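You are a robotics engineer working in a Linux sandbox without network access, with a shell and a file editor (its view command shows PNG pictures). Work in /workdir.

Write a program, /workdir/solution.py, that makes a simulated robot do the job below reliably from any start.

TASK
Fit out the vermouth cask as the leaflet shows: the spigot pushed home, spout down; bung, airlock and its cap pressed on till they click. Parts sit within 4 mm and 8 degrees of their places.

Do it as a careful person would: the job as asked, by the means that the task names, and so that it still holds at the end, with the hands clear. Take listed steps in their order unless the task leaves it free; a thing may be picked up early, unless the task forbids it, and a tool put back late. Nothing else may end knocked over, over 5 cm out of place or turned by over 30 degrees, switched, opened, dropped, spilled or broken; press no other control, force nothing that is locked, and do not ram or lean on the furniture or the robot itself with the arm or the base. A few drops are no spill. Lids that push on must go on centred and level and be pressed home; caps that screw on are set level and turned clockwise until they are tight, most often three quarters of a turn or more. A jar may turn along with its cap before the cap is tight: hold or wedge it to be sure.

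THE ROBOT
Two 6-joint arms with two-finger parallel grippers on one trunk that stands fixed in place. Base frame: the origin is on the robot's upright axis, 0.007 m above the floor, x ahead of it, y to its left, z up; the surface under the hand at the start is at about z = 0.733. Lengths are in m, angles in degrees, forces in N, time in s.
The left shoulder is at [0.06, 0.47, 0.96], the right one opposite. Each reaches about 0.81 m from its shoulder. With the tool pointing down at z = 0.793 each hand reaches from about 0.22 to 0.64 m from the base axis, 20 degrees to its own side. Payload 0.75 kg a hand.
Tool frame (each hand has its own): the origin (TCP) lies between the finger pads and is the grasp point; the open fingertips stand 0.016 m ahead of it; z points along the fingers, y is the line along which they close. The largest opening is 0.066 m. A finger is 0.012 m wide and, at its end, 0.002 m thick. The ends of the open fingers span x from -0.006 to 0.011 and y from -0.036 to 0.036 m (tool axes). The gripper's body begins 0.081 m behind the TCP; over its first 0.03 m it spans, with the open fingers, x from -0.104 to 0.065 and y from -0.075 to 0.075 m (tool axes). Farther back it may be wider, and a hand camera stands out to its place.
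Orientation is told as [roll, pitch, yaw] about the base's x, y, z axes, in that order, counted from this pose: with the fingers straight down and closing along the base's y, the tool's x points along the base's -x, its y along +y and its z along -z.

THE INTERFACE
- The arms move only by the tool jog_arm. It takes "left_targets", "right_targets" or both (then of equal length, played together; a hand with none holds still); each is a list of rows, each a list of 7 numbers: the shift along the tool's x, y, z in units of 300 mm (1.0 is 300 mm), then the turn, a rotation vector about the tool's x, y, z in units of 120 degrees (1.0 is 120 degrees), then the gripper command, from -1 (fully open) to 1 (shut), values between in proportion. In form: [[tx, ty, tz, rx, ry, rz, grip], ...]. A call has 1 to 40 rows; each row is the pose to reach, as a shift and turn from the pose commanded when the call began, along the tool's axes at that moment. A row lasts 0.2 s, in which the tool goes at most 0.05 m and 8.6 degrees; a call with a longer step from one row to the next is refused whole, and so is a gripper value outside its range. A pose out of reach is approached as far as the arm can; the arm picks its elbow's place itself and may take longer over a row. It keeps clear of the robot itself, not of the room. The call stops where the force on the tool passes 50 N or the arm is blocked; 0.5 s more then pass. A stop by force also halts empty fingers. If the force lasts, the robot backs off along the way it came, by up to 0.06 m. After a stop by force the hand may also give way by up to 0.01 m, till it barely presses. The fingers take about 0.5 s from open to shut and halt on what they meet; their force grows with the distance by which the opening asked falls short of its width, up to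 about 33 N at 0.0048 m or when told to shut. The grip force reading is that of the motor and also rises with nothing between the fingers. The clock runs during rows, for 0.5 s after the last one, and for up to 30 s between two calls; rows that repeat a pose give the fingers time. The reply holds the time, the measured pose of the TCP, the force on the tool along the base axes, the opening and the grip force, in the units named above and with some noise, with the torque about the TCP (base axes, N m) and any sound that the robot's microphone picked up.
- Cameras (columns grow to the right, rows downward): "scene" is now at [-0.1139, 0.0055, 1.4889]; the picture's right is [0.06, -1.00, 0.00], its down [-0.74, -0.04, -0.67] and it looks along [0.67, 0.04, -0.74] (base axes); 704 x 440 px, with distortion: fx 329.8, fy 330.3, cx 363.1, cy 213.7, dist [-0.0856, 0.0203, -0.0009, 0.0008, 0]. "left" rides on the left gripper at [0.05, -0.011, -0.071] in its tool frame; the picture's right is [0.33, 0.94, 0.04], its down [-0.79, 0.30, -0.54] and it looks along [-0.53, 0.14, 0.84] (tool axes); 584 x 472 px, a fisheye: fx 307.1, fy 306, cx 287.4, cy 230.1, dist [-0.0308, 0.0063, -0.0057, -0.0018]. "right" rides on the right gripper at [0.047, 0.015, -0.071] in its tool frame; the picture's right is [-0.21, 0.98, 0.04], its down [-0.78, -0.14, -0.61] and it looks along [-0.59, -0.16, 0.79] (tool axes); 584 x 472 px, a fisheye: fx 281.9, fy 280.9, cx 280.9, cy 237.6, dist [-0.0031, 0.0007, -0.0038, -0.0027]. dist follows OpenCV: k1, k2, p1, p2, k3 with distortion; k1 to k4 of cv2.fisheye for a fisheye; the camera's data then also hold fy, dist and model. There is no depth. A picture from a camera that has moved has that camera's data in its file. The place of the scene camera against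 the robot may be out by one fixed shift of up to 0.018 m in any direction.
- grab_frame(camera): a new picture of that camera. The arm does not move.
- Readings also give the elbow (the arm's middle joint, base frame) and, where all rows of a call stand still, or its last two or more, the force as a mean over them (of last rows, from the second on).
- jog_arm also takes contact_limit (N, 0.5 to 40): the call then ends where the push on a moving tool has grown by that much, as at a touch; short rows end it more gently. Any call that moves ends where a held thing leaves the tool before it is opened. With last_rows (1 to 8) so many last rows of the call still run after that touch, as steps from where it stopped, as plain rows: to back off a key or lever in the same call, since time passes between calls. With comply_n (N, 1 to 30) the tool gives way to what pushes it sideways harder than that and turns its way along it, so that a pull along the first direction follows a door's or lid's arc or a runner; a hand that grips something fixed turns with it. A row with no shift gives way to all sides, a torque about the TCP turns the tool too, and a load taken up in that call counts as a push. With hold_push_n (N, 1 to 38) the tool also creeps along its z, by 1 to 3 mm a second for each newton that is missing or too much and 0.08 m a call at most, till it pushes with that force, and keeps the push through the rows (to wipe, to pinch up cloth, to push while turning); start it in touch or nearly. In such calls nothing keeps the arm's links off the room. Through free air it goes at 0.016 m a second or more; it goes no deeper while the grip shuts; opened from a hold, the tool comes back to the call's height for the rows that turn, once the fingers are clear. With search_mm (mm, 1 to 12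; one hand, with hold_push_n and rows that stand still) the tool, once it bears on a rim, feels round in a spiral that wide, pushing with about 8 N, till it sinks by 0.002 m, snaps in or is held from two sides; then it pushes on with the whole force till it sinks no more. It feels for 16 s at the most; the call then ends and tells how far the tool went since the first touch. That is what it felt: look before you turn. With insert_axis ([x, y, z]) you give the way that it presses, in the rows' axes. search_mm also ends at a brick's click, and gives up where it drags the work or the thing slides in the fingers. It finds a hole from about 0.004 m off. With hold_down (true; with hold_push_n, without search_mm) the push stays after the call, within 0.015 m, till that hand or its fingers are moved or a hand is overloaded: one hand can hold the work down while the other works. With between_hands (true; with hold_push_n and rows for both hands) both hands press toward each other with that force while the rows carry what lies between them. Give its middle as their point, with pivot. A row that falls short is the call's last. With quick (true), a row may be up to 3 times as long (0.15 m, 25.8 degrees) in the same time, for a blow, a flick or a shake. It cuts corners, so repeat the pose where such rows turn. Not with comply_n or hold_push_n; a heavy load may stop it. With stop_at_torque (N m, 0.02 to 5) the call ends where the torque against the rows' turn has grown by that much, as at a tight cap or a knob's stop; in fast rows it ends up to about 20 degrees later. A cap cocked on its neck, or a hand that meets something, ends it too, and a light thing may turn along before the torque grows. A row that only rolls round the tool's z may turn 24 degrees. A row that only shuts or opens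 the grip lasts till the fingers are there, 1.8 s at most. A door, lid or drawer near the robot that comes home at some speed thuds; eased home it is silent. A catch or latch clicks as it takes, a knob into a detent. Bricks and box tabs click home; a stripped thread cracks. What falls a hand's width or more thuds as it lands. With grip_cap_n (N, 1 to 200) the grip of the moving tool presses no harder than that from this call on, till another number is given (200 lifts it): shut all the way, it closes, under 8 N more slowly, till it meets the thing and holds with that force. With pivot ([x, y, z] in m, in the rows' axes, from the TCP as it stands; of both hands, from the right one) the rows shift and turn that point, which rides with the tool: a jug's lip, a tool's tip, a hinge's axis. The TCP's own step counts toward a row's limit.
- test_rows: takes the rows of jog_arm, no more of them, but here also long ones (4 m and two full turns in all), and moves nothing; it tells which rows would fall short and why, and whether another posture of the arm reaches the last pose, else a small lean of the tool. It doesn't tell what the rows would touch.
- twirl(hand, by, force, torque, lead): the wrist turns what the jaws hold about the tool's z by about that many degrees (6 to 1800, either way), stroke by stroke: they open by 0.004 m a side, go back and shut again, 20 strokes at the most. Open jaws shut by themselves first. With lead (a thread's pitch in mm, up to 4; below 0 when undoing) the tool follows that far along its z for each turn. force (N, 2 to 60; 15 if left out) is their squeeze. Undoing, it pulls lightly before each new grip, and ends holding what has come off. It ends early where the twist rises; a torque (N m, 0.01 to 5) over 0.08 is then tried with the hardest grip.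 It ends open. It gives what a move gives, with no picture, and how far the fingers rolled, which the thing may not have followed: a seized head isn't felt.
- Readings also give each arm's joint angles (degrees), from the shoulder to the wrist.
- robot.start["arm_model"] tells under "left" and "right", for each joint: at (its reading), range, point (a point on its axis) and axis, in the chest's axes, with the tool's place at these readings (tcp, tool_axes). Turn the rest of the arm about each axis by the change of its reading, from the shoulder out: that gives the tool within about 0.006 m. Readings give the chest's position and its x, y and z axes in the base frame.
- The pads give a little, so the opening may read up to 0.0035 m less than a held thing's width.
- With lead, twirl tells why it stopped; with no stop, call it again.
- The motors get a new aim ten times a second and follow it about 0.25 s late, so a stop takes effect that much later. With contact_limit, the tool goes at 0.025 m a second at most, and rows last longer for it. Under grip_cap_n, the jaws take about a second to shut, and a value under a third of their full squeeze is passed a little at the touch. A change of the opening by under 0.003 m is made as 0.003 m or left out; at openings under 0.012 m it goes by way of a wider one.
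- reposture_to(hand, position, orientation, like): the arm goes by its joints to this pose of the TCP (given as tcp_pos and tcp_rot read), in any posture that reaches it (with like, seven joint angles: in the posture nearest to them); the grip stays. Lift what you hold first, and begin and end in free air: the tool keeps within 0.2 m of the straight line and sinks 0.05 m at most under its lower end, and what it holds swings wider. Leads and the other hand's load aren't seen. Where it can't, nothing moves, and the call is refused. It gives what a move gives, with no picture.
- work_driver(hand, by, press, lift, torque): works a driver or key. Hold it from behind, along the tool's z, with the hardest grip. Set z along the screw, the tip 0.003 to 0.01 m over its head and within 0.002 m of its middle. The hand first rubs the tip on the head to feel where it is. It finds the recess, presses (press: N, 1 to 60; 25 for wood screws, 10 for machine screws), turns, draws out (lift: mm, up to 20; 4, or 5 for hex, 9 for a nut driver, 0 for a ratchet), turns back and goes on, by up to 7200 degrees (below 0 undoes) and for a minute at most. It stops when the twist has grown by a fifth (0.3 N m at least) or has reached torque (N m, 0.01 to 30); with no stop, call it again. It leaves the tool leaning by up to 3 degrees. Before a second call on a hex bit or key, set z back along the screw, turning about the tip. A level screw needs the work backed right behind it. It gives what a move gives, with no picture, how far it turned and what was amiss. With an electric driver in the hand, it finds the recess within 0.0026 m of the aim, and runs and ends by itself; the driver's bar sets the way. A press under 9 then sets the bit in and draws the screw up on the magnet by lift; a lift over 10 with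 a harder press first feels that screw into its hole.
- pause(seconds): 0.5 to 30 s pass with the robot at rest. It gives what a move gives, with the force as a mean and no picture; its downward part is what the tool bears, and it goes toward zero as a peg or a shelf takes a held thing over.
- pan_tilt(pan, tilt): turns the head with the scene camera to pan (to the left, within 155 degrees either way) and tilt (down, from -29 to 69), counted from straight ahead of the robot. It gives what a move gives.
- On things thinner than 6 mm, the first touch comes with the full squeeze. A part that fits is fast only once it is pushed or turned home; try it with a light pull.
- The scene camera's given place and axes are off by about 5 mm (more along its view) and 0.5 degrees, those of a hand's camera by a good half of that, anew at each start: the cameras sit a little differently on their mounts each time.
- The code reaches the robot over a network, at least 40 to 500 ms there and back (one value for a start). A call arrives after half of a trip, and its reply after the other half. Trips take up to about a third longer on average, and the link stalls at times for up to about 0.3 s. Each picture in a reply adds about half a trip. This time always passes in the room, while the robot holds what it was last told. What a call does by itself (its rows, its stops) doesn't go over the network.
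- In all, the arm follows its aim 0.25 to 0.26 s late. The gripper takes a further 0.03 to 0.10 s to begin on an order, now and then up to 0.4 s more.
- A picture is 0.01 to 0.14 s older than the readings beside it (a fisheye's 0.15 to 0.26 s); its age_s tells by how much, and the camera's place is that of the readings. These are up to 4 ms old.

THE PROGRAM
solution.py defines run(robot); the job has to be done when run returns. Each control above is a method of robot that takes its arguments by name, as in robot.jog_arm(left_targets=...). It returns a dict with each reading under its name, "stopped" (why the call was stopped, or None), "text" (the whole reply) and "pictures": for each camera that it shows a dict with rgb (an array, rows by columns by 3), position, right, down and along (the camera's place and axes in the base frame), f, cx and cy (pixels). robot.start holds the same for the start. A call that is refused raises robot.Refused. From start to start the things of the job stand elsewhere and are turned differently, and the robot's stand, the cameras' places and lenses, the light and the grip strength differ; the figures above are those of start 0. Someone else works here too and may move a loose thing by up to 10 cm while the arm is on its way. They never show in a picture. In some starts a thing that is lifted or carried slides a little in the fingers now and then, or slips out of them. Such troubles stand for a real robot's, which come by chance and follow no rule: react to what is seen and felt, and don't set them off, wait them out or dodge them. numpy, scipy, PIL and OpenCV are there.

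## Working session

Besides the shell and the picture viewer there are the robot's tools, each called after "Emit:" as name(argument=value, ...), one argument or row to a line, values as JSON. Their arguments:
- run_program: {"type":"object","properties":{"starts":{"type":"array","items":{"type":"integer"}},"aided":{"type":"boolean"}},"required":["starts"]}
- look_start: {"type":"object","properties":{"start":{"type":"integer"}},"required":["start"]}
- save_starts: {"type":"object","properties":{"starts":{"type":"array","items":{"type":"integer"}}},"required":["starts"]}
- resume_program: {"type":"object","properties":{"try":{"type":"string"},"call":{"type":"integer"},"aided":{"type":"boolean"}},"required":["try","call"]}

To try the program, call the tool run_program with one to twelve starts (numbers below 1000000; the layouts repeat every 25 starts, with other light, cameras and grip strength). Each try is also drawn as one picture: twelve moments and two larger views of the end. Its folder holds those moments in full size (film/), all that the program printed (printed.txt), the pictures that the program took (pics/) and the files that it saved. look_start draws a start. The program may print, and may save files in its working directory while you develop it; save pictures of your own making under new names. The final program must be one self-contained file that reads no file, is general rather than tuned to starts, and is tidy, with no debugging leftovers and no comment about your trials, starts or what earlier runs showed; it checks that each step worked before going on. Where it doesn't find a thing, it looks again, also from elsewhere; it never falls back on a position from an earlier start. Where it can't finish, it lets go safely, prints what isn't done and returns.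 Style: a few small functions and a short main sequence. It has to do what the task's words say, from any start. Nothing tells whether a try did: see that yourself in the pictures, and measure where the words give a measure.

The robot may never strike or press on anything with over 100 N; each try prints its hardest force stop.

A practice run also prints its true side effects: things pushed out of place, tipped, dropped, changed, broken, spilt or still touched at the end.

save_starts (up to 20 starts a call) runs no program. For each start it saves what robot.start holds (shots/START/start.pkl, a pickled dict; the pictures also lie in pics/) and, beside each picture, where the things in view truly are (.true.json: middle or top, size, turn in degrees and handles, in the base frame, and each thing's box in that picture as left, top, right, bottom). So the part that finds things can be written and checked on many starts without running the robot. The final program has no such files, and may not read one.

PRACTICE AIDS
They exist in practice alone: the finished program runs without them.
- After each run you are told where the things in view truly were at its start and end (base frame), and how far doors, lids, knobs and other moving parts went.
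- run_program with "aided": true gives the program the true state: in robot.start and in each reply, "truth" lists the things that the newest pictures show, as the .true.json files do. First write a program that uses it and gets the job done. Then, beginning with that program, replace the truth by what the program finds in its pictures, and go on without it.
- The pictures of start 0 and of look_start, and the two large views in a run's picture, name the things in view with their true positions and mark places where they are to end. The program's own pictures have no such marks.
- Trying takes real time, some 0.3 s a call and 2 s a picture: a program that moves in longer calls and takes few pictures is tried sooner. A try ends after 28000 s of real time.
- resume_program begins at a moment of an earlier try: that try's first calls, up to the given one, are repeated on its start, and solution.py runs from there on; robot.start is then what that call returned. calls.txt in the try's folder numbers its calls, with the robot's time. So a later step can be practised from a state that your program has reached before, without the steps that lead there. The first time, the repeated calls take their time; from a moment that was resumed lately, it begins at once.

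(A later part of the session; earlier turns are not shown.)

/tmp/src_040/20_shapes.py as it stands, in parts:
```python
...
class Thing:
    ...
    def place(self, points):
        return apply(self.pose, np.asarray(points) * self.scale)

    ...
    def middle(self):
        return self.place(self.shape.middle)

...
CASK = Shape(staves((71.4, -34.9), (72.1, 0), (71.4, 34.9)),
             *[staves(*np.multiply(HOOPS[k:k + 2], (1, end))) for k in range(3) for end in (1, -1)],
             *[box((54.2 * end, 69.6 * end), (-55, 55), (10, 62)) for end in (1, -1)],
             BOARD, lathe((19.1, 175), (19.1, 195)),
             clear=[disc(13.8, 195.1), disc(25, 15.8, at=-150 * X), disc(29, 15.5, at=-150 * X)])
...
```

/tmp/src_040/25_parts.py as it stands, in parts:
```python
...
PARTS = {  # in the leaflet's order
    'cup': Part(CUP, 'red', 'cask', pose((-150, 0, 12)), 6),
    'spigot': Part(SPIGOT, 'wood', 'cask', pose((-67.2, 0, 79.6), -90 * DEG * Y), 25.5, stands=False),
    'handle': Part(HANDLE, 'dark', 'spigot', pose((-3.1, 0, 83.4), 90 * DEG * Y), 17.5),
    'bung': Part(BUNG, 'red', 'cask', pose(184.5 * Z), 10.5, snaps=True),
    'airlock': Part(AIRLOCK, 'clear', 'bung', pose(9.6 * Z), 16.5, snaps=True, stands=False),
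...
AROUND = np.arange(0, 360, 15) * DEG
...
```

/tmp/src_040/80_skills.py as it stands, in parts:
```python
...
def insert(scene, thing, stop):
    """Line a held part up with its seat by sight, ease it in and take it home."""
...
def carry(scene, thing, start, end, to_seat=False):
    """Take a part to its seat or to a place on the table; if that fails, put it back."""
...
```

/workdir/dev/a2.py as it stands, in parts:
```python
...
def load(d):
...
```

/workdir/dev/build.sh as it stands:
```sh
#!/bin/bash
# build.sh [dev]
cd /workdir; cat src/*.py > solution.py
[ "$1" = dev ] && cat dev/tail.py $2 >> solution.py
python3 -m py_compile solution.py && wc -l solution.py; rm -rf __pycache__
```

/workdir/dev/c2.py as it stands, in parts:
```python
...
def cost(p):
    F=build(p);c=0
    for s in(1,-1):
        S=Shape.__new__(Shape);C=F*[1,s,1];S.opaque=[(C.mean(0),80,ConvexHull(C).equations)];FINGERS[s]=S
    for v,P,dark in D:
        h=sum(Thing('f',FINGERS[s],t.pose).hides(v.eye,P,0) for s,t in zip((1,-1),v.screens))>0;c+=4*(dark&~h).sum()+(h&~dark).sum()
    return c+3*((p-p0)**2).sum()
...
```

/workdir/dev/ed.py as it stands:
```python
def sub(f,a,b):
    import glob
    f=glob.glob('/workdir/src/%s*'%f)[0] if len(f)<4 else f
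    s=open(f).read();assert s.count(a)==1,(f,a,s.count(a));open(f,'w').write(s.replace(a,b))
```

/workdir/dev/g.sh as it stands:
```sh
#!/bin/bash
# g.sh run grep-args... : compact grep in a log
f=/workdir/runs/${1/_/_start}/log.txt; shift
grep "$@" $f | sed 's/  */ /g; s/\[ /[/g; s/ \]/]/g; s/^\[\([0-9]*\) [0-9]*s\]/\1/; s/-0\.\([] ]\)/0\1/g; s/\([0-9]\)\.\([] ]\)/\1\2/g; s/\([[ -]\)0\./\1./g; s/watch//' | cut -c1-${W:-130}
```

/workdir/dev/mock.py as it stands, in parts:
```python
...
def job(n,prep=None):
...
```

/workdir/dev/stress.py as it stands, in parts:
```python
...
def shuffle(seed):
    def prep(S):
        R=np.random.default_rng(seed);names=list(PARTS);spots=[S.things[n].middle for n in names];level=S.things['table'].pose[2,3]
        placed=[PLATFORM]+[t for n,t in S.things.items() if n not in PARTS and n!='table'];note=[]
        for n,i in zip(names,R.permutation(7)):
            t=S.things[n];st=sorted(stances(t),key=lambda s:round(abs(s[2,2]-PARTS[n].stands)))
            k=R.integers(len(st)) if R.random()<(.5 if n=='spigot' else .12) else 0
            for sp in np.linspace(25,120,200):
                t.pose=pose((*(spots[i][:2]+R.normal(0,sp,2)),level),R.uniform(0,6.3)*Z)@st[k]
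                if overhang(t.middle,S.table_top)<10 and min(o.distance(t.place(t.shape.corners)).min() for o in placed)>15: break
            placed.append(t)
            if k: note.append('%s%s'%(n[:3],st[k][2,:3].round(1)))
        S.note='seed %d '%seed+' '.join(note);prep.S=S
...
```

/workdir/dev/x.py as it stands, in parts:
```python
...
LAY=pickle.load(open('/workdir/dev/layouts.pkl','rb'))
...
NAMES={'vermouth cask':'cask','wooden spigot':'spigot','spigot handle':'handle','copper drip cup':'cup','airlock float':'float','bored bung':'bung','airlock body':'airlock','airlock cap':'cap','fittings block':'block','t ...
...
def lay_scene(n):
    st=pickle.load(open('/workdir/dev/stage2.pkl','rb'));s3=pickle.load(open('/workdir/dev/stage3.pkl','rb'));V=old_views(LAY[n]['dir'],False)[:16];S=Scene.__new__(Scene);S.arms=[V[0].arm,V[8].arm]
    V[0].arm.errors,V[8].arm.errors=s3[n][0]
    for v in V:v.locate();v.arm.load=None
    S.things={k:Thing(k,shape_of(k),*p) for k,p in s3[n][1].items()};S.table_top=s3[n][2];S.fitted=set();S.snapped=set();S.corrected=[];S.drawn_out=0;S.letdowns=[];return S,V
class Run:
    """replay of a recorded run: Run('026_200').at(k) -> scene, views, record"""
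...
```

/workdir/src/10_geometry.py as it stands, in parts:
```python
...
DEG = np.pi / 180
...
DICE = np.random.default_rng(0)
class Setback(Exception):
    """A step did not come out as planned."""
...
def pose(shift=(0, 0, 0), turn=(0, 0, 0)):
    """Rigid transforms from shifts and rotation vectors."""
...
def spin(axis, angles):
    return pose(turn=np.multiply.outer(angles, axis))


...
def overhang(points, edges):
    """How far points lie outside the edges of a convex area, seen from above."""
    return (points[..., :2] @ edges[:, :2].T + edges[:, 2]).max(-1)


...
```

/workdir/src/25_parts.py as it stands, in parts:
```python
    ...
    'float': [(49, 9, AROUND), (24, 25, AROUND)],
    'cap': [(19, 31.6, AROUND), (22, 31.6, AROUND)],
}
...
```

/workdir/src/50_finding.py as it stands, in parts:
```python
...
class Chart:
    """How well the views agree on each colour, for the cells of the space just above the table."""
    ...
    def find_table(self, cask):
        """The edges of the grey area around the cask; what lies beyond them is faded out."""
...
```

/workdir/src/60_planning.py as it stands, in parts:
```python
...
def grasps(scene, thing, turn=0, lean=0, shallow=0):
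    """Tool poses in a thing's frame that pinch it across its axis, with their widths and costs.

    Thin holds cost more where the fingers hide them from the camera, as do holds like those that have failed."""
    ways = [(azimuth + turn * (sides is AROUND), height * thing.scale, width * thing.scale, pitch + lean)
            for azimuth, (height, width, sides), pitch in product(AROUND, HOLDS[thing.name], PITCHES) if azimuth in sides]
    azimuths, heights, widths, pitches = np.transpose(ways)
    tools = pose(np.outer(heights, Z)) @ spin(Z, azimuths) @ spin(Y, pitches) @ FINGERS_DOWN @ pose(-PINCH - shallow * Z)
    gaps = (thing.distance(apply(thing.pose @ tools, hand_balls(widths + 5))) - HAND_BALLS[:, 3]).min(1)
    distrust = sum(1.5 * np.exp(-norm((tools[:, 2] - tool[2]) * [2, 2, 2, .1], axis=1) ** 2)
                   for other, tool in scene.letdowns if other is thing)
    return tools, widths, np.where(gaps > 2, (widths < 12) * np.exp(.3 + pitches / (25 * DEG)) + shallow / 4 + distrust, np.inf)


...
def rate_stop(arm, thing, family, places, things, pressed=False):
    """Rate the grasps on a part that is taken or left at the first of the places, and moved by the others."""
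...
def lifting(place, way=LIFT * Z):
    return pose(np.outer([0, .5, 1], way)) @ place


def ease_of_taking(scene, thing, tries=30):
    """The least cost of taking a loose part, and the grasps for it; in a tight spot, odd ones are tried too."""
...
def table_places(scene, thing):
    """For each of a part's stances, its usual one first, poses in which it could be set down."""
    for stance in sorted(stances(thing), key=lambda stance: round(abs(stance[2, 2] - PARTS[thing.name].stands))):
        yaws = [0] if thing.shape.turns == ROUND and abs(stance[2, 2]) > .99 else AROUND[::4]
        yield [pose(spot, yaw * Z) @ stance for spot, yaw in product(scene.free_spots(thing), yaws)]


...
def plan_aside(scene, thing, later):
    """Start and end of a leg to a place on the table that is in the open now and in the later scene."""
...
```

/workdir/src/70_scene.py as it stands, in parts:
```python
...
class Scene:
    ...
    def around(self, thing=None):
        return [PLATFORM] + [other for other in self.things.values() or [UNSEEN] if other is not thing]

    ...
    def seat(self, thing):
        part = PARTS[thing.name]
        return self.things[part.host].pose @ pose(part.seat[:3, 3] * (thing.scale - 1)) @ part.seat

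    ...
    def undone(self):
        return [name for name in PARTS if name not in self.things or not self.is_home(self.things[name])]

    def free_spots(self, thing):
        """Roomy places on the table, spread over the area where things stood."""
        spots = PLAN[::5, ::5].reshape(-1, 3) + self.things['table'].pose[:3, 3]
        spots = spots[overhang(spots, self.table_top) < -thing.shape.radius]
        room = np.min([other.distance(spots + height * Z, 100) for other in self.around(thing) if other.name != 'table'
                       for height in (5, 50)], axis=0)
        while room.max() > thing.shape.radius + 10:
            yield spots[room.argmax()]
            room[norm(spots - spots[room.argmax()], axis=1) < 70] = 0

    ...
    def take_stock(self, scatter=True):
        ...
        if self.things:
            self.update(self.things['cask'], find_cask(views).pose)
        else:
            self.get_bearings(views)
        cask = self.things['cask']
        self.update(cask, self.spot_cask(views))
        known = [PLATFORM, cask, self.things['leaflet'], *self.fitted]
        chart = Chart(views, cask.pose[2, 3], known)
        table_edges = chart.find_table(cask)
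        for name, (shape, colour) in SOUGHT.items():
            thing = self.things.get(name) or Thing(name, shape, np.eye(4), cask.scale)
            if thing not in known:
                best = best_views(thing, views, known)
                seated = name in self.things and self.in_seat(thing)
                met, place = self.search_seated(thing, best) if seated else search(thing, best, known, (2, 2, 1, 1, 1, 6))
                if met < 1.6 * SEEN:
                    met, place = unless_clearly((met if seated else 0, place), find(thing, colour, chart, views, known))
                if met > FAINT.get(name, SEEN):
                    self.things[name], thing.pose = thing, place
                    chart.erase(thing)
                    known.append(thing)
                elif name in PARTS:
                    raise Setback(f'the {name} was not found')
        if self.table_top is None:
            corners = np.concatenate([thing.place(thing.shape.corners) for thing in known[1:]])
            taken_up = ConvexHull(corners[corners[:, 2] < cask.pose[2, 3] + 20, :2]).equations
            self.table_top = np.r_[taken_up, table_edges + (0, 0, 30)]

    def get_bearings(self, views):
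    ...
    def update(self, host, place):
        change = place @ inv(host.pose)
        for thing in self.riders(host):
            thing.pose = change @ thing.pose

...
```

```bash
for i in $(seq 57); do pgrep -f stress.py >/dev/null || break; sleep 10; done; wc -l < /tmp/stress1.txt; grep -E "FAIL|CRASH|GAP|RANGE|JUMP" /tmp/stress1.txt | sed 's/  */ /g' | awk '{ if (length($0)>200) print substr($0,1,110) " ... " substr($0,length($0)-85); else print }' | head -30
```

```text
96
seed 15 cup[-0.9 -0.4 0.2] spi[-0.8 0.6 0.1] :: 15 | cup R1/21 >4 | spi L2/8 >2 L6/52 GAP-3 | han L1/0 >1 | bun L1/10 >1 | air L3/25 >3 | flo R2/30 _1 L2/10 >4 | cap L1/10 >1 12s
seed 14 air[-0. -0. 1.] :: 14 | cup R1/0 _1 L3/20 >4 | spi R1/1 _1 R2/19 _6 R6/70 GAP-1 _1 L6/31 >1 | han L1/0 >1 | bun R1/20 >2 | air L1/20 >1 | flo R2/20 >4 | cap R2/30 >2 52s
seed 30 han[-0. 0.9 0.4] :: 6 | cup R1/10 >2 | spi R2/17 >2 L4/41 FAIL no hand can take the handle to its seat 13s
seed 29 spi[-0.8 -0.6 0.1] cap[ 0. 0. -1.] :: 5 | cup R1/10 >2 | spi L2/28 _3 R3/15 >4 L4/36 L1/20 | han R1/10 ... 3 | air R2/31 _1 R1/21 >2 | flo L2/20 >4 FAIL no hand can take the cap to its seat 26s
seed 35 cup[ 0. 0. -1.] spi[-0.8 -0.6 0.1] han[ 0. 0. -1.] :: 11 | cap L5/28 _3 | cup R5/50 _2 R1/21 >3 | spi R2/22 >2 L3/36 FAIL no hand can take the handle to its seat 19s
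seed 39 bun[0.5 0.7 0.4] cap[ 0.1 -0.9 -0.4] :: 15 | cup L2/30 >1 | spi L3/15 >3 L2/36 | han L1/0 >1 | bun L1/8 >2 | air R1/8 >8e45 | flo L2/10 >4 FAIL no hand can take the cap to its seat 13s
seed 46 han[-1. 0. -0.3] :: 23 | han L4/3 _3 | cup R1/20 >1 | spi R3/26 _3 R2/21 _2 R2/21 _2 R2/21 _2 R2/21 _2 ... 21 _2 R2/21 _2 R2/21 _2 R2/21 _2 R2/21 _2 R2/21 _2 FAIL the parts do not stay home 44s
seed 52 :: 4 | cas L0/0 | spi R4/30 _4 | cas L0/0 | cup R1/10 _1 L1/10 >2 FAIL no hand can take the spigot to its seat 8s
seed 53 cup[ 0. 0. -1.] flo[ 0. 0. -1.] cap[ 0. 0. -1.] :: 5 | cup R6/50 _2 R2/29 _5 R1/10 >2 | spi L1/9 >2 L4 ... 1 | air L5/30 >2 | flo R2/50 _3 R3/31 >5 FAIL no hand can take the cap to its seat 33s
seed 68 bun[ 0.4 0.9 -0. ] :: 21 | cup L3/10 >2 | spi R1/1 _1 L1/1 >3 L2/18 FAIL no hand can take the handle to its seat 14s
seed 72 cup[0.6 0.8 0.2] spi[ 1. -0. 0.3] han[ 0. 0. -1.] :: 0 | cup R2/31 >2 | spi R1/6 >1 FAIL no hand can take the handle to its seat 10s
seed 75 cap[ 0. 0. -1.] :: 3 | cup L1/20 >1 | spi L2/17 >3 | han R2/50 >4 | bun L2/40 >2 | air L2/8 >3 | flo L2/20 >4 FAIL no hand can take the cap to its seat 11s
seed 85 bun[ 0. 0. -1.] cap[-0.7 0.6 -0.4] :: 13 | bun L5/43 _3 | cup L2/30 >2 | spi L2/17 >2 L2/31 | han L1/0 ... n L2/31 >2 | air L2/31 >2 | flo L2/20 >3 FAIL no hand can take the cap to its seat 61s
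seed 92 spi[-0.8 -0.6 0.1] :: 21 | cup L2/10 >2 | spi R2/10 >3 L4/25 GAP-1 | han L3/30 >2 | bun L1/10 >1 | air L1/12 >3 | flo L3/40 >4 | cap L1/10 >1 11s
seed 93 cup[-0.9 0.4 0.2] han[ 0. 0. -1.] :: 22 | cup R2/50 >2 | spi L2/17 >2 L2/36 FAIL no hand can take the handle to its seat 11s
```

```bash
cd /workdir/dev; cat > f10.py <<'EOF'
from fb import *
from collections import Counter
C={n:Counter() for n in PARTS}
for c in [c for c in pickle.load(open('cases.pkl','rb')) if c[1]==0]:
    th=Run(c[0]).rec[1]['things']
    for n in PARTS:
        if n in th: u=th[n][0][2,:3];C[n][(round(u[0]*2)/2,round(u[2]*2)/2) if n=='spigot' else round(u[2]*2)/2]+=1
print({n:dict(c) for n,c in C.items()})
import json
H={}
for f in sorted(glob.glob('/workdir/shots/*/pics/*scene.true.json')):
    j=json.load(open(f));j=j if isinstance(j,list) else j.get('things',j)
    for t in j:
        n=NAMES.get(t['name'])
        if n in PARTS: H.setdefault(n,Counter())[round((t['foot_top_z'][1]-t['foot_top_z'][0])*200)*5]+=1
print({n:dict(c) for n,c in H.items()})
EOF
python3 f10.py
```

```text
{'cup': {1.0: 51, -1.0: 1}, 'spigot': {(0.0, 0.0): 48, (0.5, 0.0): 2, (1.0, 0.5): 1, (-1.0, 0.0): 1}, 'handle': {1.0: 52}, 'bung': {1.0: 51, 0.0: 1}, 'airlock': {0.0: 51}, 'float': {1.0: 51}, 'cap': {1.0: 50, 0.0: 1}}
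{'spigot': {25: 9, 45: 3, 30: 21, 80: 2, 50: 1}, 'handle': {40: 31, 45: 5}, 'cup': {25: 28, 30: 8}, 'float': {50: 26, 55: 10}, 'bung': {25: 30, 30: 6}, 'airlock': {35: 14, 40: 18, 65: 1, 60: 1}, 'cap': {25: 30, 30: 6}}
```

Emit:
save_starts(
  starts=[600,601,603,604,605,606,607,608,609,610,611,612,613,614,615,617,618,619,620,623],
)

```text
shots/600: start.pkl, pics/000_scene.true.json, pics/000_right.true.json, pics/000_left.true.json
shots/601: start.pkl, pics/000_scene.true.json, pics/000_right.true.json, pics/000_left.true.json
shots/603: start.pkl, pics/000_scene.true.json, pics/000_right.true.json, pics/000_left.true.json
shots/604: start.pkl, pics/000_scene.true.json, pics/000_right.true.json, pics/000_left.true.json
shots/605: start.pkl, pics/000_scene.true.json, pics/000_right.true.json, pics/000_left.true.json
shots/606: start.pkl, pics/000_scene.true.json, pics/000_right.true.json, pics/000_left.true.json
shots/607: start.pkl, pics/000_scene.true.json, pics/000_right.true.json, pics/000_left.true.json
shots/608: start.pkl, pics/000_scene.true.json, pics/000_right.true.json, pics/000_left.true.json
shots/609: start.pkl, pics/000_scene.true.json, pics/000_right.true.json, pics/000_left.true.json
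shots/610: start.pkl, pics/000_scene.true.json, pics/000_right.true.json, pics/000_left.true.json
shots/611: start.pkl, pics/000_scene.true.json, pics/000_right.true.json, pics/000_left.true.json
shots/612: start.pkl, pics/000_scene.true.json, pics/000_right.true.json, pics/000_left.true.json
shots/613: start.pkl, pics/000_scene.true.json, pics/000_right.true.json, pics/000_left.true.json
shots/614: start.pkl, pics/000_scene.true.json, pics/000_right.true.json, pics/000_left.true.json
shots/615: start.pkl, pics/000_scene.true.json, pics/000_right.true.json, pics/000_left.true.json
shots/617: start.pkl, pics/000_scene.true.json, pics/000_right.true.json, pics/000_left.true.json
shots/618: start.pkl, pics/000_scene.true.json, pics/000_right.true.json, pics/000_left.true.json
shots/619: start.pkl, pics/000_scene.true.json, pics/000_right.true.json, pics/000_left.true.json
shots/620: start.pkl, pics/000_scene.true.json, pics/000_right.true.json, pics/000_left.true.json
shots/623: start.pkl, pics/000_scene.true.json, pics/000_right.true.json, pics/000_left.true.json
```

```bash
cd /workdir/dev; cat > f11.py <<'EOF'
from fb import *
import json
D={}
for f in glob.glob('/workdir/shots/*/pics/*.true.json'):
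    s=int(f.split('/')[3]);j=json.load(open(f));j=j if isinstance(j,list) else j.get('things',j)
    for t in j: D.setdefault(s,{})[NAMES.get(t['name'])]=t
for c,_,_,_,_,T in pickle.load(open('/tmp/tables.pkl','rb')): D.setdefault(int(c[0][4:]),{}).update(T)
print(len(D))
for n in PARTS:
    h={s:(T[n]['foot_top_z'][1]-T[n]['foot_top_z'][0])*1e3 for s,T in D.items() if n in T};m=np.median(list(h.values()))
    print(n,len(h),'%.0f'%m,[(s,round(v)) for s,v in sorted(h.items(),key=lambda k:k[0]%25) if abs(v/m-1)>.13])
for c in [c for c in pickle.load(open('cases.pkl','rb')) if c[1]==0]:
    th=Run(c[0]).rec[1]['things'];odd=[n for n in('cup','bung','cap') if n in th and th[n][0][2,2]<.9]
    if odd: print(c,odd)
mv=[]
for l in range(25):
    ss=[s for s in D if s%25==l]
    for n in PARTS:
        P=np.array([D[s][n]['centre'] for s in ss if n in D[s]])*1e3
        if len(P) and np.ptp(P,axis=0).max()>4: mv.append((l,n,round(np.ptp(P,axis=0).max())))
print(mv)
EOF
python3 f11.py
```

```text
105
cup 105 26 []
spigot 105 29 [(26, 43), (601, 47), (1, 45), (201, 45), (609, 82), (9, 82), (34, 82), (409, 82), (35, 48), (611, 46), (22, 47), (422, 37), (522, 48), (523, 45)]
handle 105 40 []
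bung 105 26 []
airlock 102 38 [(6, 60), (31, 63), (606, 59), (406, 62), (506, 59)]
float 105 51 []
cap 105 26 []
('029_211', 0) ['cup', 'bung']
('041_521', 0) ['cap']
[(0, 'spigot', 9), (1, 'spigot', 9), (3, 'spigot', 19), (4, 'spigot', 8), (5, 'cup', 18), (5, 'spigot', 16), (5, 'handle', 269), (5, 'float', 273), (6, 'spigot', 11), (7, 'spigot', 5), (8, 'spigot', 12), (9, 'spigot', 5), (10, 'spigot', 36), (11, 'spigot', 21), (12, 'spigot', 14), (13, 'spigot', 7), (14, 'spigot', 6), (15, 'spigot', 7), (17, 'spigot', 51), (19, 'spigot', 6), (20, 'spigot', 44), (21, 'spigot', 11), (22, 'spigot', 6), (23, 'spigot', 31), (24, 'spigot', 11)]
```

```bash
cd /workdir/dev; cat > f12.py <<'EOF'
from stress import *
import io,contextlib
R=pickle.load(open('/tmp/opts.pkl','rb'))
for c,_,_,rows in R:
    for n,o in rows:
        b=max(o,key=lambda o:o[0]*o[1]*o[2]**.5)
        if n in('cup','bung','cap','float','handle') and b[7][2,2]<.95: print(c,n,b[:3],max([q[0] for q in o if q[7][2,2]>.95]))
for seed in map(int,sys.argv[1:]):
    L=sorted(LAY);p=shuffle(seed);buf=io.StringIO()
    with contextlib.redirect_stdout(buf): job(L[seed%len(L)],p)
    S=p.S;print(seed,buf.getvalue()[-90:].strip())
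    if not S.undone(): continue
    t=S.things[S.undone()[0]];part=PARTS[t.name];print({n:tuple(o.middle.round()[:2].astype(int).tolist()) for n,o in S.things.items()},t.pose[2,:3])
    c,fam=ease_of_taking(S,t);seat=S.seat(t);print(' ease',c,'spots',len(list(S.free_spots(t))))
    for things in(S.around(t),[o for o in S.around(t) if o.name not in PARTS or o in S.fitted]):
        print(' seat',np.array([[rate_stop(a,t,fam,lifting(seat@spin(Z,r),(part.depth+15)*seat[:3,2]),things).cost.min() for r in np.arange(-90,91,30)*DEG] for a in S.arms]).ravel())
EOF
python3 f12.py 52 68 46
```

```text
52 2 >4 L7/31 | han R2/30 >2 | bun L1/10 >1 | air L2/31 >2 | flo L2/10 >4 | cap L2/40 >2 15s
68 cup L3/10 >2 | spi R1/1 _1 L1/1 >3 L2/18 FAIL no hand can take the handle to its seat 17s
{'cask': (342, 177), 'leaflet': (601, 372), 'table': (500, 0), 'block': (478, -47), 'rest': (360, 352), 'cup': (238, 174), 'spigot': (274, 175), 'handle': (603, 84), 'bung': (391, 486), 'airlock': (456, 340), 'float': (571, -171), 'cap': (351, 43)} [-0. -0.  1.]
 ease inf spots 19
 seat [1.9 1.7 1.  0.9 1.  1.2 1.9 4.6 2.6 2.3 2.5 1.7 1.6 4.6]
 seat [1.9 1.7 1.  0.9 1.  1.2 1.9 4.6 2.6 2.3 2.5 1.7 1.6 4.6]
46 R2/21 _2 R2/21 _2 R2/21 _2 R2/21 _2 R2/21 _2 R2/21 _2 FAIL the parts do not stay home 49s
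{'cask': (463, 52), 'leaflet': (704, 210), 'table': (500, 0), 'block': (528, -218), 'rest': (522, 295), 'cup': (363, 53), 'spigot': (495, -68), 'handle': (445, 245), 'bung': (659, -132), 'airlock': (383, 196), 'float': (438, -120), 'cap': (433, -198)} [ 0. -1.  0.]
 ease 1.6839907733433734 spots 1
 seat [1.1 1.2 1.1 1.2 1.2 1.1 1.2 1.2 1.1 1.2 1.2 1.1 1.2 1.1]
 seat [1.1 1.2 1.1 1.2 1.2 1.1 1.2 1.2 1.1 1.2 1.2 1.1 1.2 1.1]
```

```bash
cd /workdir/dev; cat > /tmp/e4.py <<'EOF'
import sys; sys.path.insert(0,'/workdir/dev')
from ed import sub
sub('70', "        table_edges = chart.find_table(cask)\n", "        self.table_top = chart.find_table(cask)\n")
sub('70', '''        if self.table_top is None:
            corners = np.concatenate([thing.place(thing.shape.corners) for thing in known[1:]])
            taken_up = ConvexHull(corners[corners[:, 2] < cask.pose[2, 3] + 20, :2]).equations
            self.table_top = np.r_[taken_up, table_edges + (0, 0, 30)]
''', '')
sub('70', '"""Roomy places on the table, spread over the area where things stood."""', '"""Roomy places all over the table, well away from its edges."""')
sub('70', "overhang(spots, self.table_top) < -thing.shape.radius]", "overhang(spots, self.table_top) < -thing.shape.radius - 50]")
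sub('25', "'cap': [(19, 31.6, AROUND), (22, 31.6, AROUND)],", "'cap': [(19, 31.6, AROUND), (22, 31.6, AROUND), (5, 44.8, AROUND)],")
sub('60', '''    Thin holds cost more where the fingers hide them from the camera, as do holds like those that have failed."""''',
 '''    Thin holds cost more where the fingers hide them from the camera, as do holds at the foot and those like failed ones."""''')
sub('60', '''    return tools, widths, np.where(gaps > 2, (widths < 12) * np.exp(.3 + pitches / (25 * DEG)) + shallow / 4 + distrust, np.inf)''',
 '''    costs = (widths < 12) * np.exp(.3 + pitches / (25 * DEG)) + 3 * (heights < 10) + shallow / 4 + distrust
    return tools, widths, np.where(gaps > 2, costs, np.inf)''')
EOF
python3 /tmp/e4.py
python3 - <<'EOF'
from fb import *
E={}
for c,t,sh,P,k,T in pickle.load(open('/tmp/tables.pkl','rb')):
    if c[0]=='041_521': continue
    ch=Chart.__new__(Chart);ch.cells={'table':t[...,None].astype(np.float32)};E[int(c[0][4:])%25]=ch.find_table(Thing('cask',CASK,P,k))
pickle.dump(E,open('edges.pkl','wb'));print(sorted(set(LAY)-set(E)))
EOF
sed -i "s#S.table_top=s3\[n\]\[2\]#S.table_top=pickle.load(open('/workdir/dev/edges.pkl','rb'))[n];S.hull=s3[n][2]#" x.py
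sed -i "s/overhang(t.middle,S.table_top)<10/overhang(t.middle,S.hull)<10/; s/(.5 if n=='spigot' else .12)/(.5 if n=='spigot' else .12*(seed<1000))/" stress.py
time python3 stress.py 29 39 53 75 85 46 14 | sed 's/  */ /g' | awk '{ if (length($0)>150) print substr($0,1,70) " ... " substr($0,length($0)-75); else print }'; (nohup python3 stress.py 1000 1144 > /tmp/stress2.txt 2>&1 &)
```

```text
[]
seed 39 bun[0.5 0.7 0.4] cap[ 0.1 -0.9 -0.4] :: 15 | cas L0/0 | cap R8 ... han L1/0 >1 | bun L1/8 >2 | air R1/8 >8e45 | flo L2/10 >4 | cap L3/54 >2 39s
seed 29 spi[-0.8 -0.6 0.1] cap[ 0. 0. -1.] :: 5 | cup R1/10 >2 | spi L ...  R1/40 >3 | air R2/31 _1 R1/21 >2 | flo L2/20 >4 | cap L5/50 _4 L3/54 >2 39s
seed 75 cap[ 0. 0. -1.] :: 3 | cup L1/20 >1 | spi L2/17 >3 | han R2/50 >4 | bun L2/40 >2 | air L2/8 >3 | flo L2/20 >4 | cap L5/50 _4 L3/54 >2 25s
seed 53 cup[ 0. 0. -1.] flo[ 0. 0. -1.] cap[ 0. 0. -1.] :: 5 | cup R6/ ...  L1/10 >1 | air L5/30 >2 | flo R2/50 _3 R3/31 >5 | cap R5/50 _4 R3/54 >3 49s
seed 46 han[-1. 0. -0.3] :: 23 | han L4/2 _3 | cup R1/20 >1 | spi R4/1 ... /29 >5 | bun R2/40 >4e45 | air L1/21 >2 | flo R2/50 >5 | cap R2/50 >3e52 21s
seed 85 bun[ 0. 0. -1.] cap[-0.7 0.6 -0.4] :: 13 | bun R5/46 _2 | cas  ... han L1/0 >1 | bun L3/41 >2 | air L2/31 >2 | flo L2/20 >3 | cap L3/34 >3 109s
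seed 14 air[-0. -0. 1.] :: 14 | cup R3/50 _2 L3/24 _1 L2/31 >2 | spi R ... han L1/0 >1 | bun R1/20 >2 | air L1/20 >1 | flo R2/20 >4 | cap R2/30 >2 108s
real	3m38.151s
user	6m26.441s
sys	0m0.755s
```

```bash
cd /workdir/dev; cat > /tmp/e5.py <<'EOF'
import sys; sys.path.insert(0,'/workdir/dev')
from ed import sub
sub('60', '''"""Start and end of a leg to a place on the table that is in the open now and in the later scene."""''', '''"""Start and end of a leg to a place on the table that is in the open now and in the later scene, if there is one."""''')
sub('60', '''    raise Setback(f'no hand can set the {thing.name} aside')
''', '')
sub('80', '''                carry(scene, thing, *plan_aside(scene, thing, later))
''', '''                if leg := plan_aside(scene, thing, later):
                    carry(scene, thing, *leg)
''')
EOF
python3 /tmp/e5.py; ./g.sh 041_506 -E "handle|SETBACK|settle" | sed -n 8,24p; ./g.sh 041_500 -E "airlock|SETBACK|TEXT" | sed -n 3,14p; sleep 500
```

```text
125 settle 1 [.7 1 .7 -.2 .2 .2] F [-6.8 11.8 5.6]
132 settle 2 [1.9 -.2 .2 -.3 .1 -.1] F [1.3 -12.8 -2.3]
136 VISIT#20 handle right cost .6 tilt 20 h 33 w 35.4 at [266 -228 734] q [44 23 112 9 63 21]
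143 #21 handle table [.68, .64] [-.5 -.7 .1 0 0 -.2]
145 settle 1 [.7 -.1 .9 -.1 0 -.1] F [3.1 1.6 5.8]
147 INSERT#22 handle right cost 1.4 tilt 22 h 33 w 35.4 at [264 97 811] q [79 56 35 -23 84 -104]
152 #24 handle hand [.35, .68] [-.9 1.1 6.6 2.1 3 1.6] misfit [3.1 .3 27.4 4.2 -3.6 -.7]
152 SETBACK the way is out of reach ['carry', 'insert', 'line', 'solve'] [35.5, 34.6]
152 SET_DOWN#25 handle right cost .6 tilt 20 h 33 w 35.4 at [266 -228 734] q [44 23 112 9 63 21]
156 #26 handle hand [.63, .69] [.5 .9 .7 -.5 -1.4 -.1]
157 settle 1 [.7 -.4 1.1 .2 .2 -.1] F [2.3 3.5 5.8]
162 #27 handle table [.69, .68] [-.3 -.3 -3.6 -.1 .2 1.2]
222 VISIT#30 handle right cost 1.7 tilt 30 h 33 w 35.4 at [266 -229 734] q [43 28 106 11 74 -163]
228 #31 handle table [.74, .74] [.1 .7 -.5 -.1 0 .3]
230 settle 1 [-.3 -.3 .3 .1 -.2 .2] F [3.6 2.2 5.4]
232 INSERT#32 handle right cost 2.2 tilt 32 h 33 w 35.4 at [265 97 811] q [81 57 37 -33 83 80]
238 #34 handle hand [.66, .67] [-.1 0 .3 -.2 -.4 .2] misfit [1.3 -.2 29.5 -1.1 -.2 .8]
296 TEXT jog_arm ['heard: snap']
301 VISIT#48 airlock right cost 1.8 tilt 31 h 50 w 36.2 at [317 -121 751] q [35 23 122 54 36 -99]
306 #49 airlock table [.51, .51] [-.4 -.4 0 4.1 -.6 0]
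311 INSERT#50 airlock right cost 1.7 tilt 60 h 50 w 36.2 at [514 -41 919] q [33 26 83 65 37 98]
313 TEXT jog_arm ['stopped in row 16 (right hand): the held thing left the tool; the commanded pose is now the measured one']
314 SETBACK stopped in row 16 (right hand): the held thing left the tool; the commanded pose is now the measured one ['travel', 'm
376 STOCK#52 cap [263 -266 746] z1.00; airlock [402 -247 752] z-.00; missing []
376 VISIT#53 airlock right cost 1.5 tilt 12 h 36 w 36.2 at [399 -215 752] q [30 22 116 11 31 -75]
381 #54 airlock table [.53, .53] [.2 -.2 -.2 1.8 -.2 0]
385 INSERT#55 airlock right cost 2.9 tilt 80 h 36 w 36.2 at [515 -41 919] q [31 30 93 113 44 51]
390 #56 airlock hand [.67, .67] [0 .2 .3 0 .3 -.1] misfit [.6 -.2 31.7 0 -.4 0]
392 #57 airlock hand [.67, .68] [-.4 -.1 0 0 0 0] misfit [-.2 2 22.5 .1 0 .3]
```

```bash
while pgrep -f stress.py >/dev/null; do sleep 10; done; wc -l < /tmp/stress2.txt
```

```text
Still running in the background as job /tmp/bash_jobs.1000/46bd48a99d07 (pid 11780).
```

```bash
wc -l < /tmp/stress2.txt; grep -E "FAIL|CRASH|GAP|RANGE|JUMP" /tmp/stress2.txt | sed 's/  */ /g' | awk '{ if (length($0)>170) print substr($0,1,80) " ... " substr($0,length($0)-85); else print }' | head -20; grep -c "cas" /tmp/stress2.txt
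```

```text
144
seed 1004 spi[-1. 0. 0.] :: 21 | cup L1/10 >2 | spi R1/2 _1 R2/15 >4 L4/25 GAP-0 ... R2/50 >7e36 | air R1/8 >4 | flo L2/20 >4 FAIL no hand can take the cap to its seat 35s
seed 1012 :: 4 | spi R4/25 _3 | cup R1/0 _1 L1/10 >2 | spi R1/1 _1 R1/1 _1 R1/1  ... _1 R1/1 _1 R1/1 _1 R1/1 _1 R1/1 _1 R1/1 _1 R1/1 _1 FAIL the parts do not stay home 78s
seed 1022 spi[-0.8 0.6 0.1] :: 14 | cup R2/40 _2 L4/21 _1 L2/31 >2 | spi L2/22 >2 L4/25 FAIL no hand can take the handle to its seat 25s
seed 1030 :: 23 | cup R1/20 >1 | spi L3/19 >1 L4/61 FAIL no hand can take the handle to its seat 12s
seed 1047 :: 15 | cas L0/0 FAIL no hand can set the spigot aside 19s
seed 1052 spi[-0.8 -0.6 0.1] :: 21 | cup L1/10 >2 | spi R2/28 _2 R2/15 >4 L4/25 GAP-0 L1/10 FAIL no hand can take the handle to its seat 27s
seed 1067 :: 11 | cas L0/0 FAIL no hand can set the spigot aside 9s
seed 1070 :: 14 | cup R2/40 _2 R2/20 _2 R2/20 _2 R2/20 _2 R2/20 _2 R2/20 _2 R2/2 ... 20 _2 R2/20 _2 R2/20 _2 R2/20 _2 R2/20 _2 R2/20 _2 FAIL the parts do not stay home 52s
seed 1143 spi[-1. 0. 0.] :: 15 | cup L1/30 >1 | spi L2/15 >4 L6/52 GAP-3 | han R2/40 >2 L1/0 | bun L1/10 >1 | air L2/31 >2 | flo L3/50 >5 | cap L1/10 >1 11s
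14
```

```bash
cd /workdir/dev; cat > f13.py <<'EOF'
from stress import *
import x
seed=int(sys.argv[1]);n=[0];pc=x.plan_carry
def plan(S,t):
    r=pc(S,t)
    if t.name==sys.argv[2]:
        n[0]+=1;c,fam=ease_of_taking(S,t);part=PARTS[t.name];seat=S.seat(t)
        print(t.name,t.pose[:3,3],t.pose[2,:3],t.pose[:3,0],'->',r[1].place[:3,3],r[1].place[2,:3],r[1].place[:3,0],r[0].arm.side,r[0].cost.round(1),r[1].cost.round(1),r[2],flush=True)
        if n[0]>3: raise Setback('stop')
    return r
x.plan_carry=plan
L=sorted(LAY);job(L[seed%len(L)],shuffle(seed))
EOF
python3 f13.py 1070 cup & python3 f13.py 1012 spigot > /tmp/o2.txt; wait; cat /tmp/o2.txt
```

```text
cup [643.1 -63.5 743.9] [-0. -0.  1.] [-0.2 -1.  -0. ] -> [535.  -40.  743.9] [-0. -0.  1.] [ 0.8 -0.6 -0. ] right 2.2 2.2 False
cup [535.  -40.  742.9] [-0. -0.  1.] [ 0.9 -0.3 -0. ] -> [535.  -40.  743.9] [-0. -0.  1.] [ 0.8 -0.6 -0. ] right 1.6 1.6 False
cup [535.  -40.  742.9] [-0. -0.  1.] [ 0.9 -0.3 -0. ] -> [535.  -40.  743.9] [-0. -0.  1.] [ 0.8 -0.6 -0. ] right 1.6 1.6 False
cup [535.  -40.  742.9] [-0. -0.  1.] [ 0.9 -0.3 -0. ] -> [535.  -40.  743.9] [-0. -0.  1.] [ 0.8 -0.6 -0. ] right 1.6 1.6 False
14 | cup R2/40 _2 R2/20 _2 R2/20 _2 FAIL stop 7s
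spigot [ 368.5 -167.4  751. ] [-0.  1.  0.] [ 0.2  1.  -0. ] -> [ 444.8 -138.5  752. ] [-0.  1.  0.] [ 0.7 -0.7 -0. ] right 1.2 1.1 False
spigot [ 444.8 -138.5  751. ] [-0.  1.  0.] [ 0.7 -0.7 -0. ] -> [ 444.8 -138.5  752. ] [-0.  1.  0.] [ 0.7 -0.7 -0. ] right 1.2 1.1 False
spigot [ 444.8 -138.5  751. ] [-0.  1.  0.] [ 0.7 -0.7 -0. ] -> [ 444.8 -138.5  752. ] [-0.  1.  0.] [ 0.7 -0.7 -0. ] right 1.2 1.1 False
spigot [ 444.8 -138.5  751. ] [-0.  1.  0.] [ 0.7 -0.7 -0. ] -> [ 444.8 -138.5  752. ] [-0.  1.  0.] [ 0.7 -0.7 -0. ] right 1.2 1.1 False
 4 | spi R4/24 _3 | cup R1/0 _1 L1/10 >2 | spi R1/1 _1 R1/1 _1 R1/1 _1 FAIL stop 20s
```

```bash
cd /workdir/dev; cat > /tmp/e6.py <<'EOF'
import sys; sys.path.insert(0,'/workdir/dev')
from ed import sub
sub('60', '''def grasps(scene, thing, turn=0, lean=0, shallow=0):
    """Tool poses in a thing's frame that pinch it across its axis, with their widths and costs.
''', '''def grasps(scene, thing, odd=False):
    """Tool poses in a thing's frame that pinch it across its axis, with their widths and costs; odd ones lie in between.
''')
sub('60', '''    ways = [(azimuth + turn''', '''    turn, lean, shallow = DICE.uniform(0, [15 * DEG, 10 * DEG, 6]) * odd
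    ways = [(azimuth + turn''')
sub('60', "family = grasps(scene, thing, *DICE.uniform(0, [15 * DEG, 10 * DEG, 6]) * bool(options))", "family = grasps(scene, thing, odd=bool(options))")
sub('60', '''def plan_carry(scene, thing):
    """Start and end of the first leg on the easiest way to the seat, and whether that leg gets there.

    A part that is not round may go in askew, to be turned afterwards."""
    part, family, seat = PARTS[thing.name], ease_of_taking(scene, thing)[1], scene.seat(thing)
    nodes, tolls = [], []
''', '''def first_leg(scene, thing, family, stopovers, limit):
    """Start and end of the first leg on the easiest way to the seat, and whether that leg gets there.

    Sets of stopovers are added until a way is within the limit. A part that is not round may go in askew."""
    part, seat, nodes, tolls = PARTS[thing.name], scene.seat(thing), [], []
''')
sub('60', "    for places in [[], *table_places(scene, thing)]:\n", "    for places in stopovers:\n")
sub('60', "if totals[goal] < (np.inf if places else 11):", "if totals[goal] < limit:")
sub('60', '''    raise Setback(f'no hand can take the {thing.name} to its seat')
''', '''

def plan_carry(scene, thing):
    """A leg straight to the seat if there is an easy one, else the first of a way over the table."""
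    for attempt in range(15):
        if leg := first_leg(scene, thing, grasps(scene, thing, odd=attempt > 0), [[]], 11):
            return leg
    if leg := first_leg(scene, thing, ease_of_taking(scene, thing)[1], table_places(scene, thing), np.inf):
        return leg
    raise Setback(f'no hand can take the {thing.name} to its seat')
''')
EOF
python3 /tmp/e6.py; sed -i '3,7d' f12.py;  (python3 f13.py 1070 cup; python3 f13.py 1012 spigot;  python3 f12.py 1047 1067 | grep -v "^ seat") > /tmp/o2.txt & python3 f12.py 1004 1022 1030 1052 | grep -v "^ seat" | tr -d "'" ; wait; cat /tmp/o2.txt | tr -d "'"
```

```text
1004 un R2/50 >7e36 | air R1/8 >4 | flo L2/20 >4 FAIL no hand can take the cap to its seat 97s
{cask: (342, 177), leaflet: (601, 372), table: (500, 0), block: (478, -47), rest: (360, 352), cup: (238, 174), spigot: (272, 175), handle: (238, 174), bung: (389, 179), airlock: (389, 179), float: (389, 179), cap: (621, 88)} [-0. -0.  1.]
 ease inf spots 32
1022 2 L4/21 _1 L2/31 >2 | spi L2/22 >2 L4/25 FAIL no hand can take the handle to its seat 45s
{cask: (354, 48), leaflet: (671, 201), table: (500, 0), block: (428, -265), rest: (492, 228), cup: (354, 147), spigot: (354, 113), handle: (611, -51), bung: (382, 313), airlock: (221, -286), float: (294, -294), cap: (520, -20)} [-0. -0.  1.]
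 ease 1.9462886737191893 spots 24
1030 23 | cup R1/20 >1 | spi L3/19 >1 L4/61 FAIL no hand can take the handle to its seat 27s
{cask: (463, 52), leaflet: (704, 210), table: (500, 0), block: (528, -218), rest: (522, 295), cup: (363, 53), spigot: (398, 53), handle: (696, -74), bung: (391, -335), airlock: (459, -111), float: (583, 244), cap: (534, -57)} [-0. -0.  1.]
 ease inf spots 27
1052 spi R2/28 _2 R2/15 >4 L4/25 GAP-0 L1/10 FAIL no hand can take the handle to its seat 84s
{cask: (342, 177), leaflet: (601, 372), table: (500, 0), block: (478, -47), rest: (360, 352), cup: (238, 174), spigot: (274, 175), handle: (601, 62), bung: (528, -178), airlock: (253, -128), float: (388, 474), cap: (353, -183)} [-0. -0.  1.]
 ease inf spots 26
cup [643.1 -63.5 743.9] [-0. -0.  1.] [-0.2 -1.  -0. ] -> [535.  -40.  743.9] [-0. -0.  1.] [ 0.8 -0.6 -0. ] right 2.2 2.2 False
cup [535.  -40.  742.9] [-0. -0.  1.] [ 0.9 -0.3 -0. ] -> [354.4 147.2 755.3] [ 0. -0.  1.] [-0. -1.  0.] left 4.3 2.4 True
14 | cup R2/40 _2 L4/46 >2 | spi L1/19 >2 L2/30 | han R1/20 _1 L4/40 >3 | bun R3/50 >2 | air R1/21 >2 | flo L2/20 >4 | cap R1/30 >2 26s
spigot [ 368.5 -167.4  751. ] [-0.  1.  0.] [ 0.2  1.  -0. ] -> [317.9 134.  816.1] [0. 1. 0.] [-0.2 -1.   0. ] right 2.8 3.0 True
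 4 | spi R4/24 _3 | cup R1/0 _1 L1/10 >2 | spi R3/21 >3 L8/46 | han L1/0 >1 | bun R1/40 >3e55 | air R1/12 >3 | flo L2/10 >4 | cap L1/30 >2 43s
1047 15 | cas L0/0 L0/0 | cup L1/10 >1 FAIL no hand can take the spigot to its seat 53s
{cask: (410, 201), leaflet: (662, 382), table: (500, 0), block: (508, -44), rest: (419, 458), cup: (316, 170), spigot: (648, -89), handle: (393, -111), bung: (360, 304), airlock: (465, -181), float: (394, 61), cap: (344, -68)} [-0.  1.  0.]
 ease 5.744515128420701 spots 7
1067 11 | cas L0/0 L0/0 | cup R1/20 >2 FAIL no hand can take the spigot to its seat 41s
{cask: (391, 128), leaflet: (505, 416), table: (500, 0), block: (582, -49), rest: (310, 347), cup: (295, 94), spigot: (614, 165), handle: (224, 405), bung: (459, -54), airlock: (341, -56), float: (614, -162), cap: (411, 279)} [-0.  1.  0.]
 ease inf spots 7
```

```bash
cd /workdir/dev; cat > /tmp/e7.py <<'EOF'
import sys; sys.path.insert(0,'/workdir/dev')
from ed import sub
sub('60', '''    if leg := first_leg(scene, thing, ease_of_taking(scene, thing)[1], table_places(scene, thing), np.inf):
        return leg
''', '''    for family in (ease_of_taking(scene, thing)[1], grasps(scene, thing, odd=True)):
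        if leg := first_leg(scene, thing, family, table_places(scene, thing), np.inf):
            return leg
''')
EOF
python3 /tmp/e7.py; ./build.sh dev; time python3 mock.py | sort -n | sed 's/ | / /g; s#/[0-9]*##g' | cut -c1-120
```

```text
1599 solution.py
 0 cup L1 >1 spi L2 >1 L7 R2 han L1 >1 bun R1 >2 air R2 >2 flo R2 >5 cap R1 >2 11s
 1 cup R1 >2 spi L2 >3 han L1 >1 bun R1 >2 air R1 >3 flo R2 >5 cap L1 >2 10s
 2 cup R1 >2 spi L1 >1 L4 han R1 >1 bun L1 >1 air R1 >2 flo R2 >5 cap L1 >1 10s
 3 cup L1 >1 spi L3 >3 han L1 >1 bun R1 _1 L1 >2 air R3 >6e48 flo L2 >4 cap L2 >2 24s
 4 cup R1 _1 L1 >2 spi L2 >2 L4 han R1 >1 L2 bun R1 >3e55 air R1 >3 flo L2 >4 cap L1 >1 16s
 5 cup L1 >2 spi L1 >2 L4 han R1 >1 bun R1 >3 air R2 >2 flo L2 >4 cap L2 >2 12s
 6 cup L1 >1 spi L2 >2 L3 han R1 >1 bun R1 >4e49 air R2 >2 flo R2 >4 cap L1 >2 10s
 7 cup L1 >1 spi L1 >2 L3 han R2 >2 bun R1 >3e53 air R2 >2 flo R2 >4 cap L2 >1 11s
 8 cup L1 >1 spi L1 >2 L2 han L2 >2 bun R1 _1 L1 >1 air L4 >7 flo L2 >3 cap R1 _1 L1 >1 50s
 9 cup L1 >1 spi L1 >2 han R2 >3 bun L1 >2 air L1 >3 flo L2 >4 cap R2 _1 L1 >2 26s
10 cup L1 >1 spi L2 >2 L3 han R1 >2 bun L1 >2 air R1 >4 flo L2 >4 cap R1 _1 L1 >2 23s
11 cas L0 air L2 _1 cas L0 cup L1 >1 spi L3 >2 L3 han R1 >1 bun R2 >5e46 air L2 >2 flo L2 >4 cap R3 >6e51 27s
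12 cup L1 >1 spi L2 >2 L2 han R0 >1 bun R1 >2 air R3 >2 flo R2 >4 cap R1 >3 12s
13 cas L1 flo L2 _1 cas L1 cup L1 >1 spi L2 >2 L2 han R3 >3 bun L1 >1 air R1 >5e51 flo L2 >3 cap L1 >2 21s
14 cup L1 >1 spi L1 >2 L2 han R3 _3 L6 >3 bun R1 >2 air R4 >5 flo R2 >5 cap R1 >2 29s
15 cup L1 >1 spi L2 >2 L2 han L2 >1 bun R1 _1 L1 >1 air L1 >3 flo R2 _1 L2 >4 cap L2 >2 33s
17 cup L1 >1 spi L1 >2 R5 L1 han R1 >1 bun R1 >3e51 air L2 >3 flo R2 >4 cap R2 >3e54 13s
18 cup L1 >1 spi L2 >2 L2 han R0 >1 bun R1 >2 air R2 >2 flo R2 >4 cap R1 >2 12s
19 cup L1 >2 spi L4 _2 L1 >3 L2 han R1 >1 bun R1 >2 air R1 >3 flo R2 >4 cap R1 >2 39s
20 cup R1 >2 spi L2 >3 han R1 >1 bun R1 >2 air R1 >3 flo R2 >4 cap L1 >2 13s
21 cap L3 _1 cup L1 >2 spi L1 >3 L2 han R2 >2 bun L1 >1 air R1 >3 flo R3 >5 cap L1 >1 23s
22 cup R1 >2 spi L2 >2 han R2 >2 bun R1 _1 L2 >2 air R1 >4 flo L2 >4 cap L1 >2 23s
23 cas L1 air R5 _2 cas L1 cup R1 >1 spi L2 >1 L4 han R1 >1 bun R3 >3 air R1 >2 flo R2 >5 cap L1 >2 33s
24 spi L3 _3 cup L1 >2 spi L2 >3 L2 han R1 >2 bun R4 >4e47 air R2 >2 flo R2 >5 cap R1 >3 21s
real	4m16.111s
user	8m16.247s
sys	0m1.632s
```

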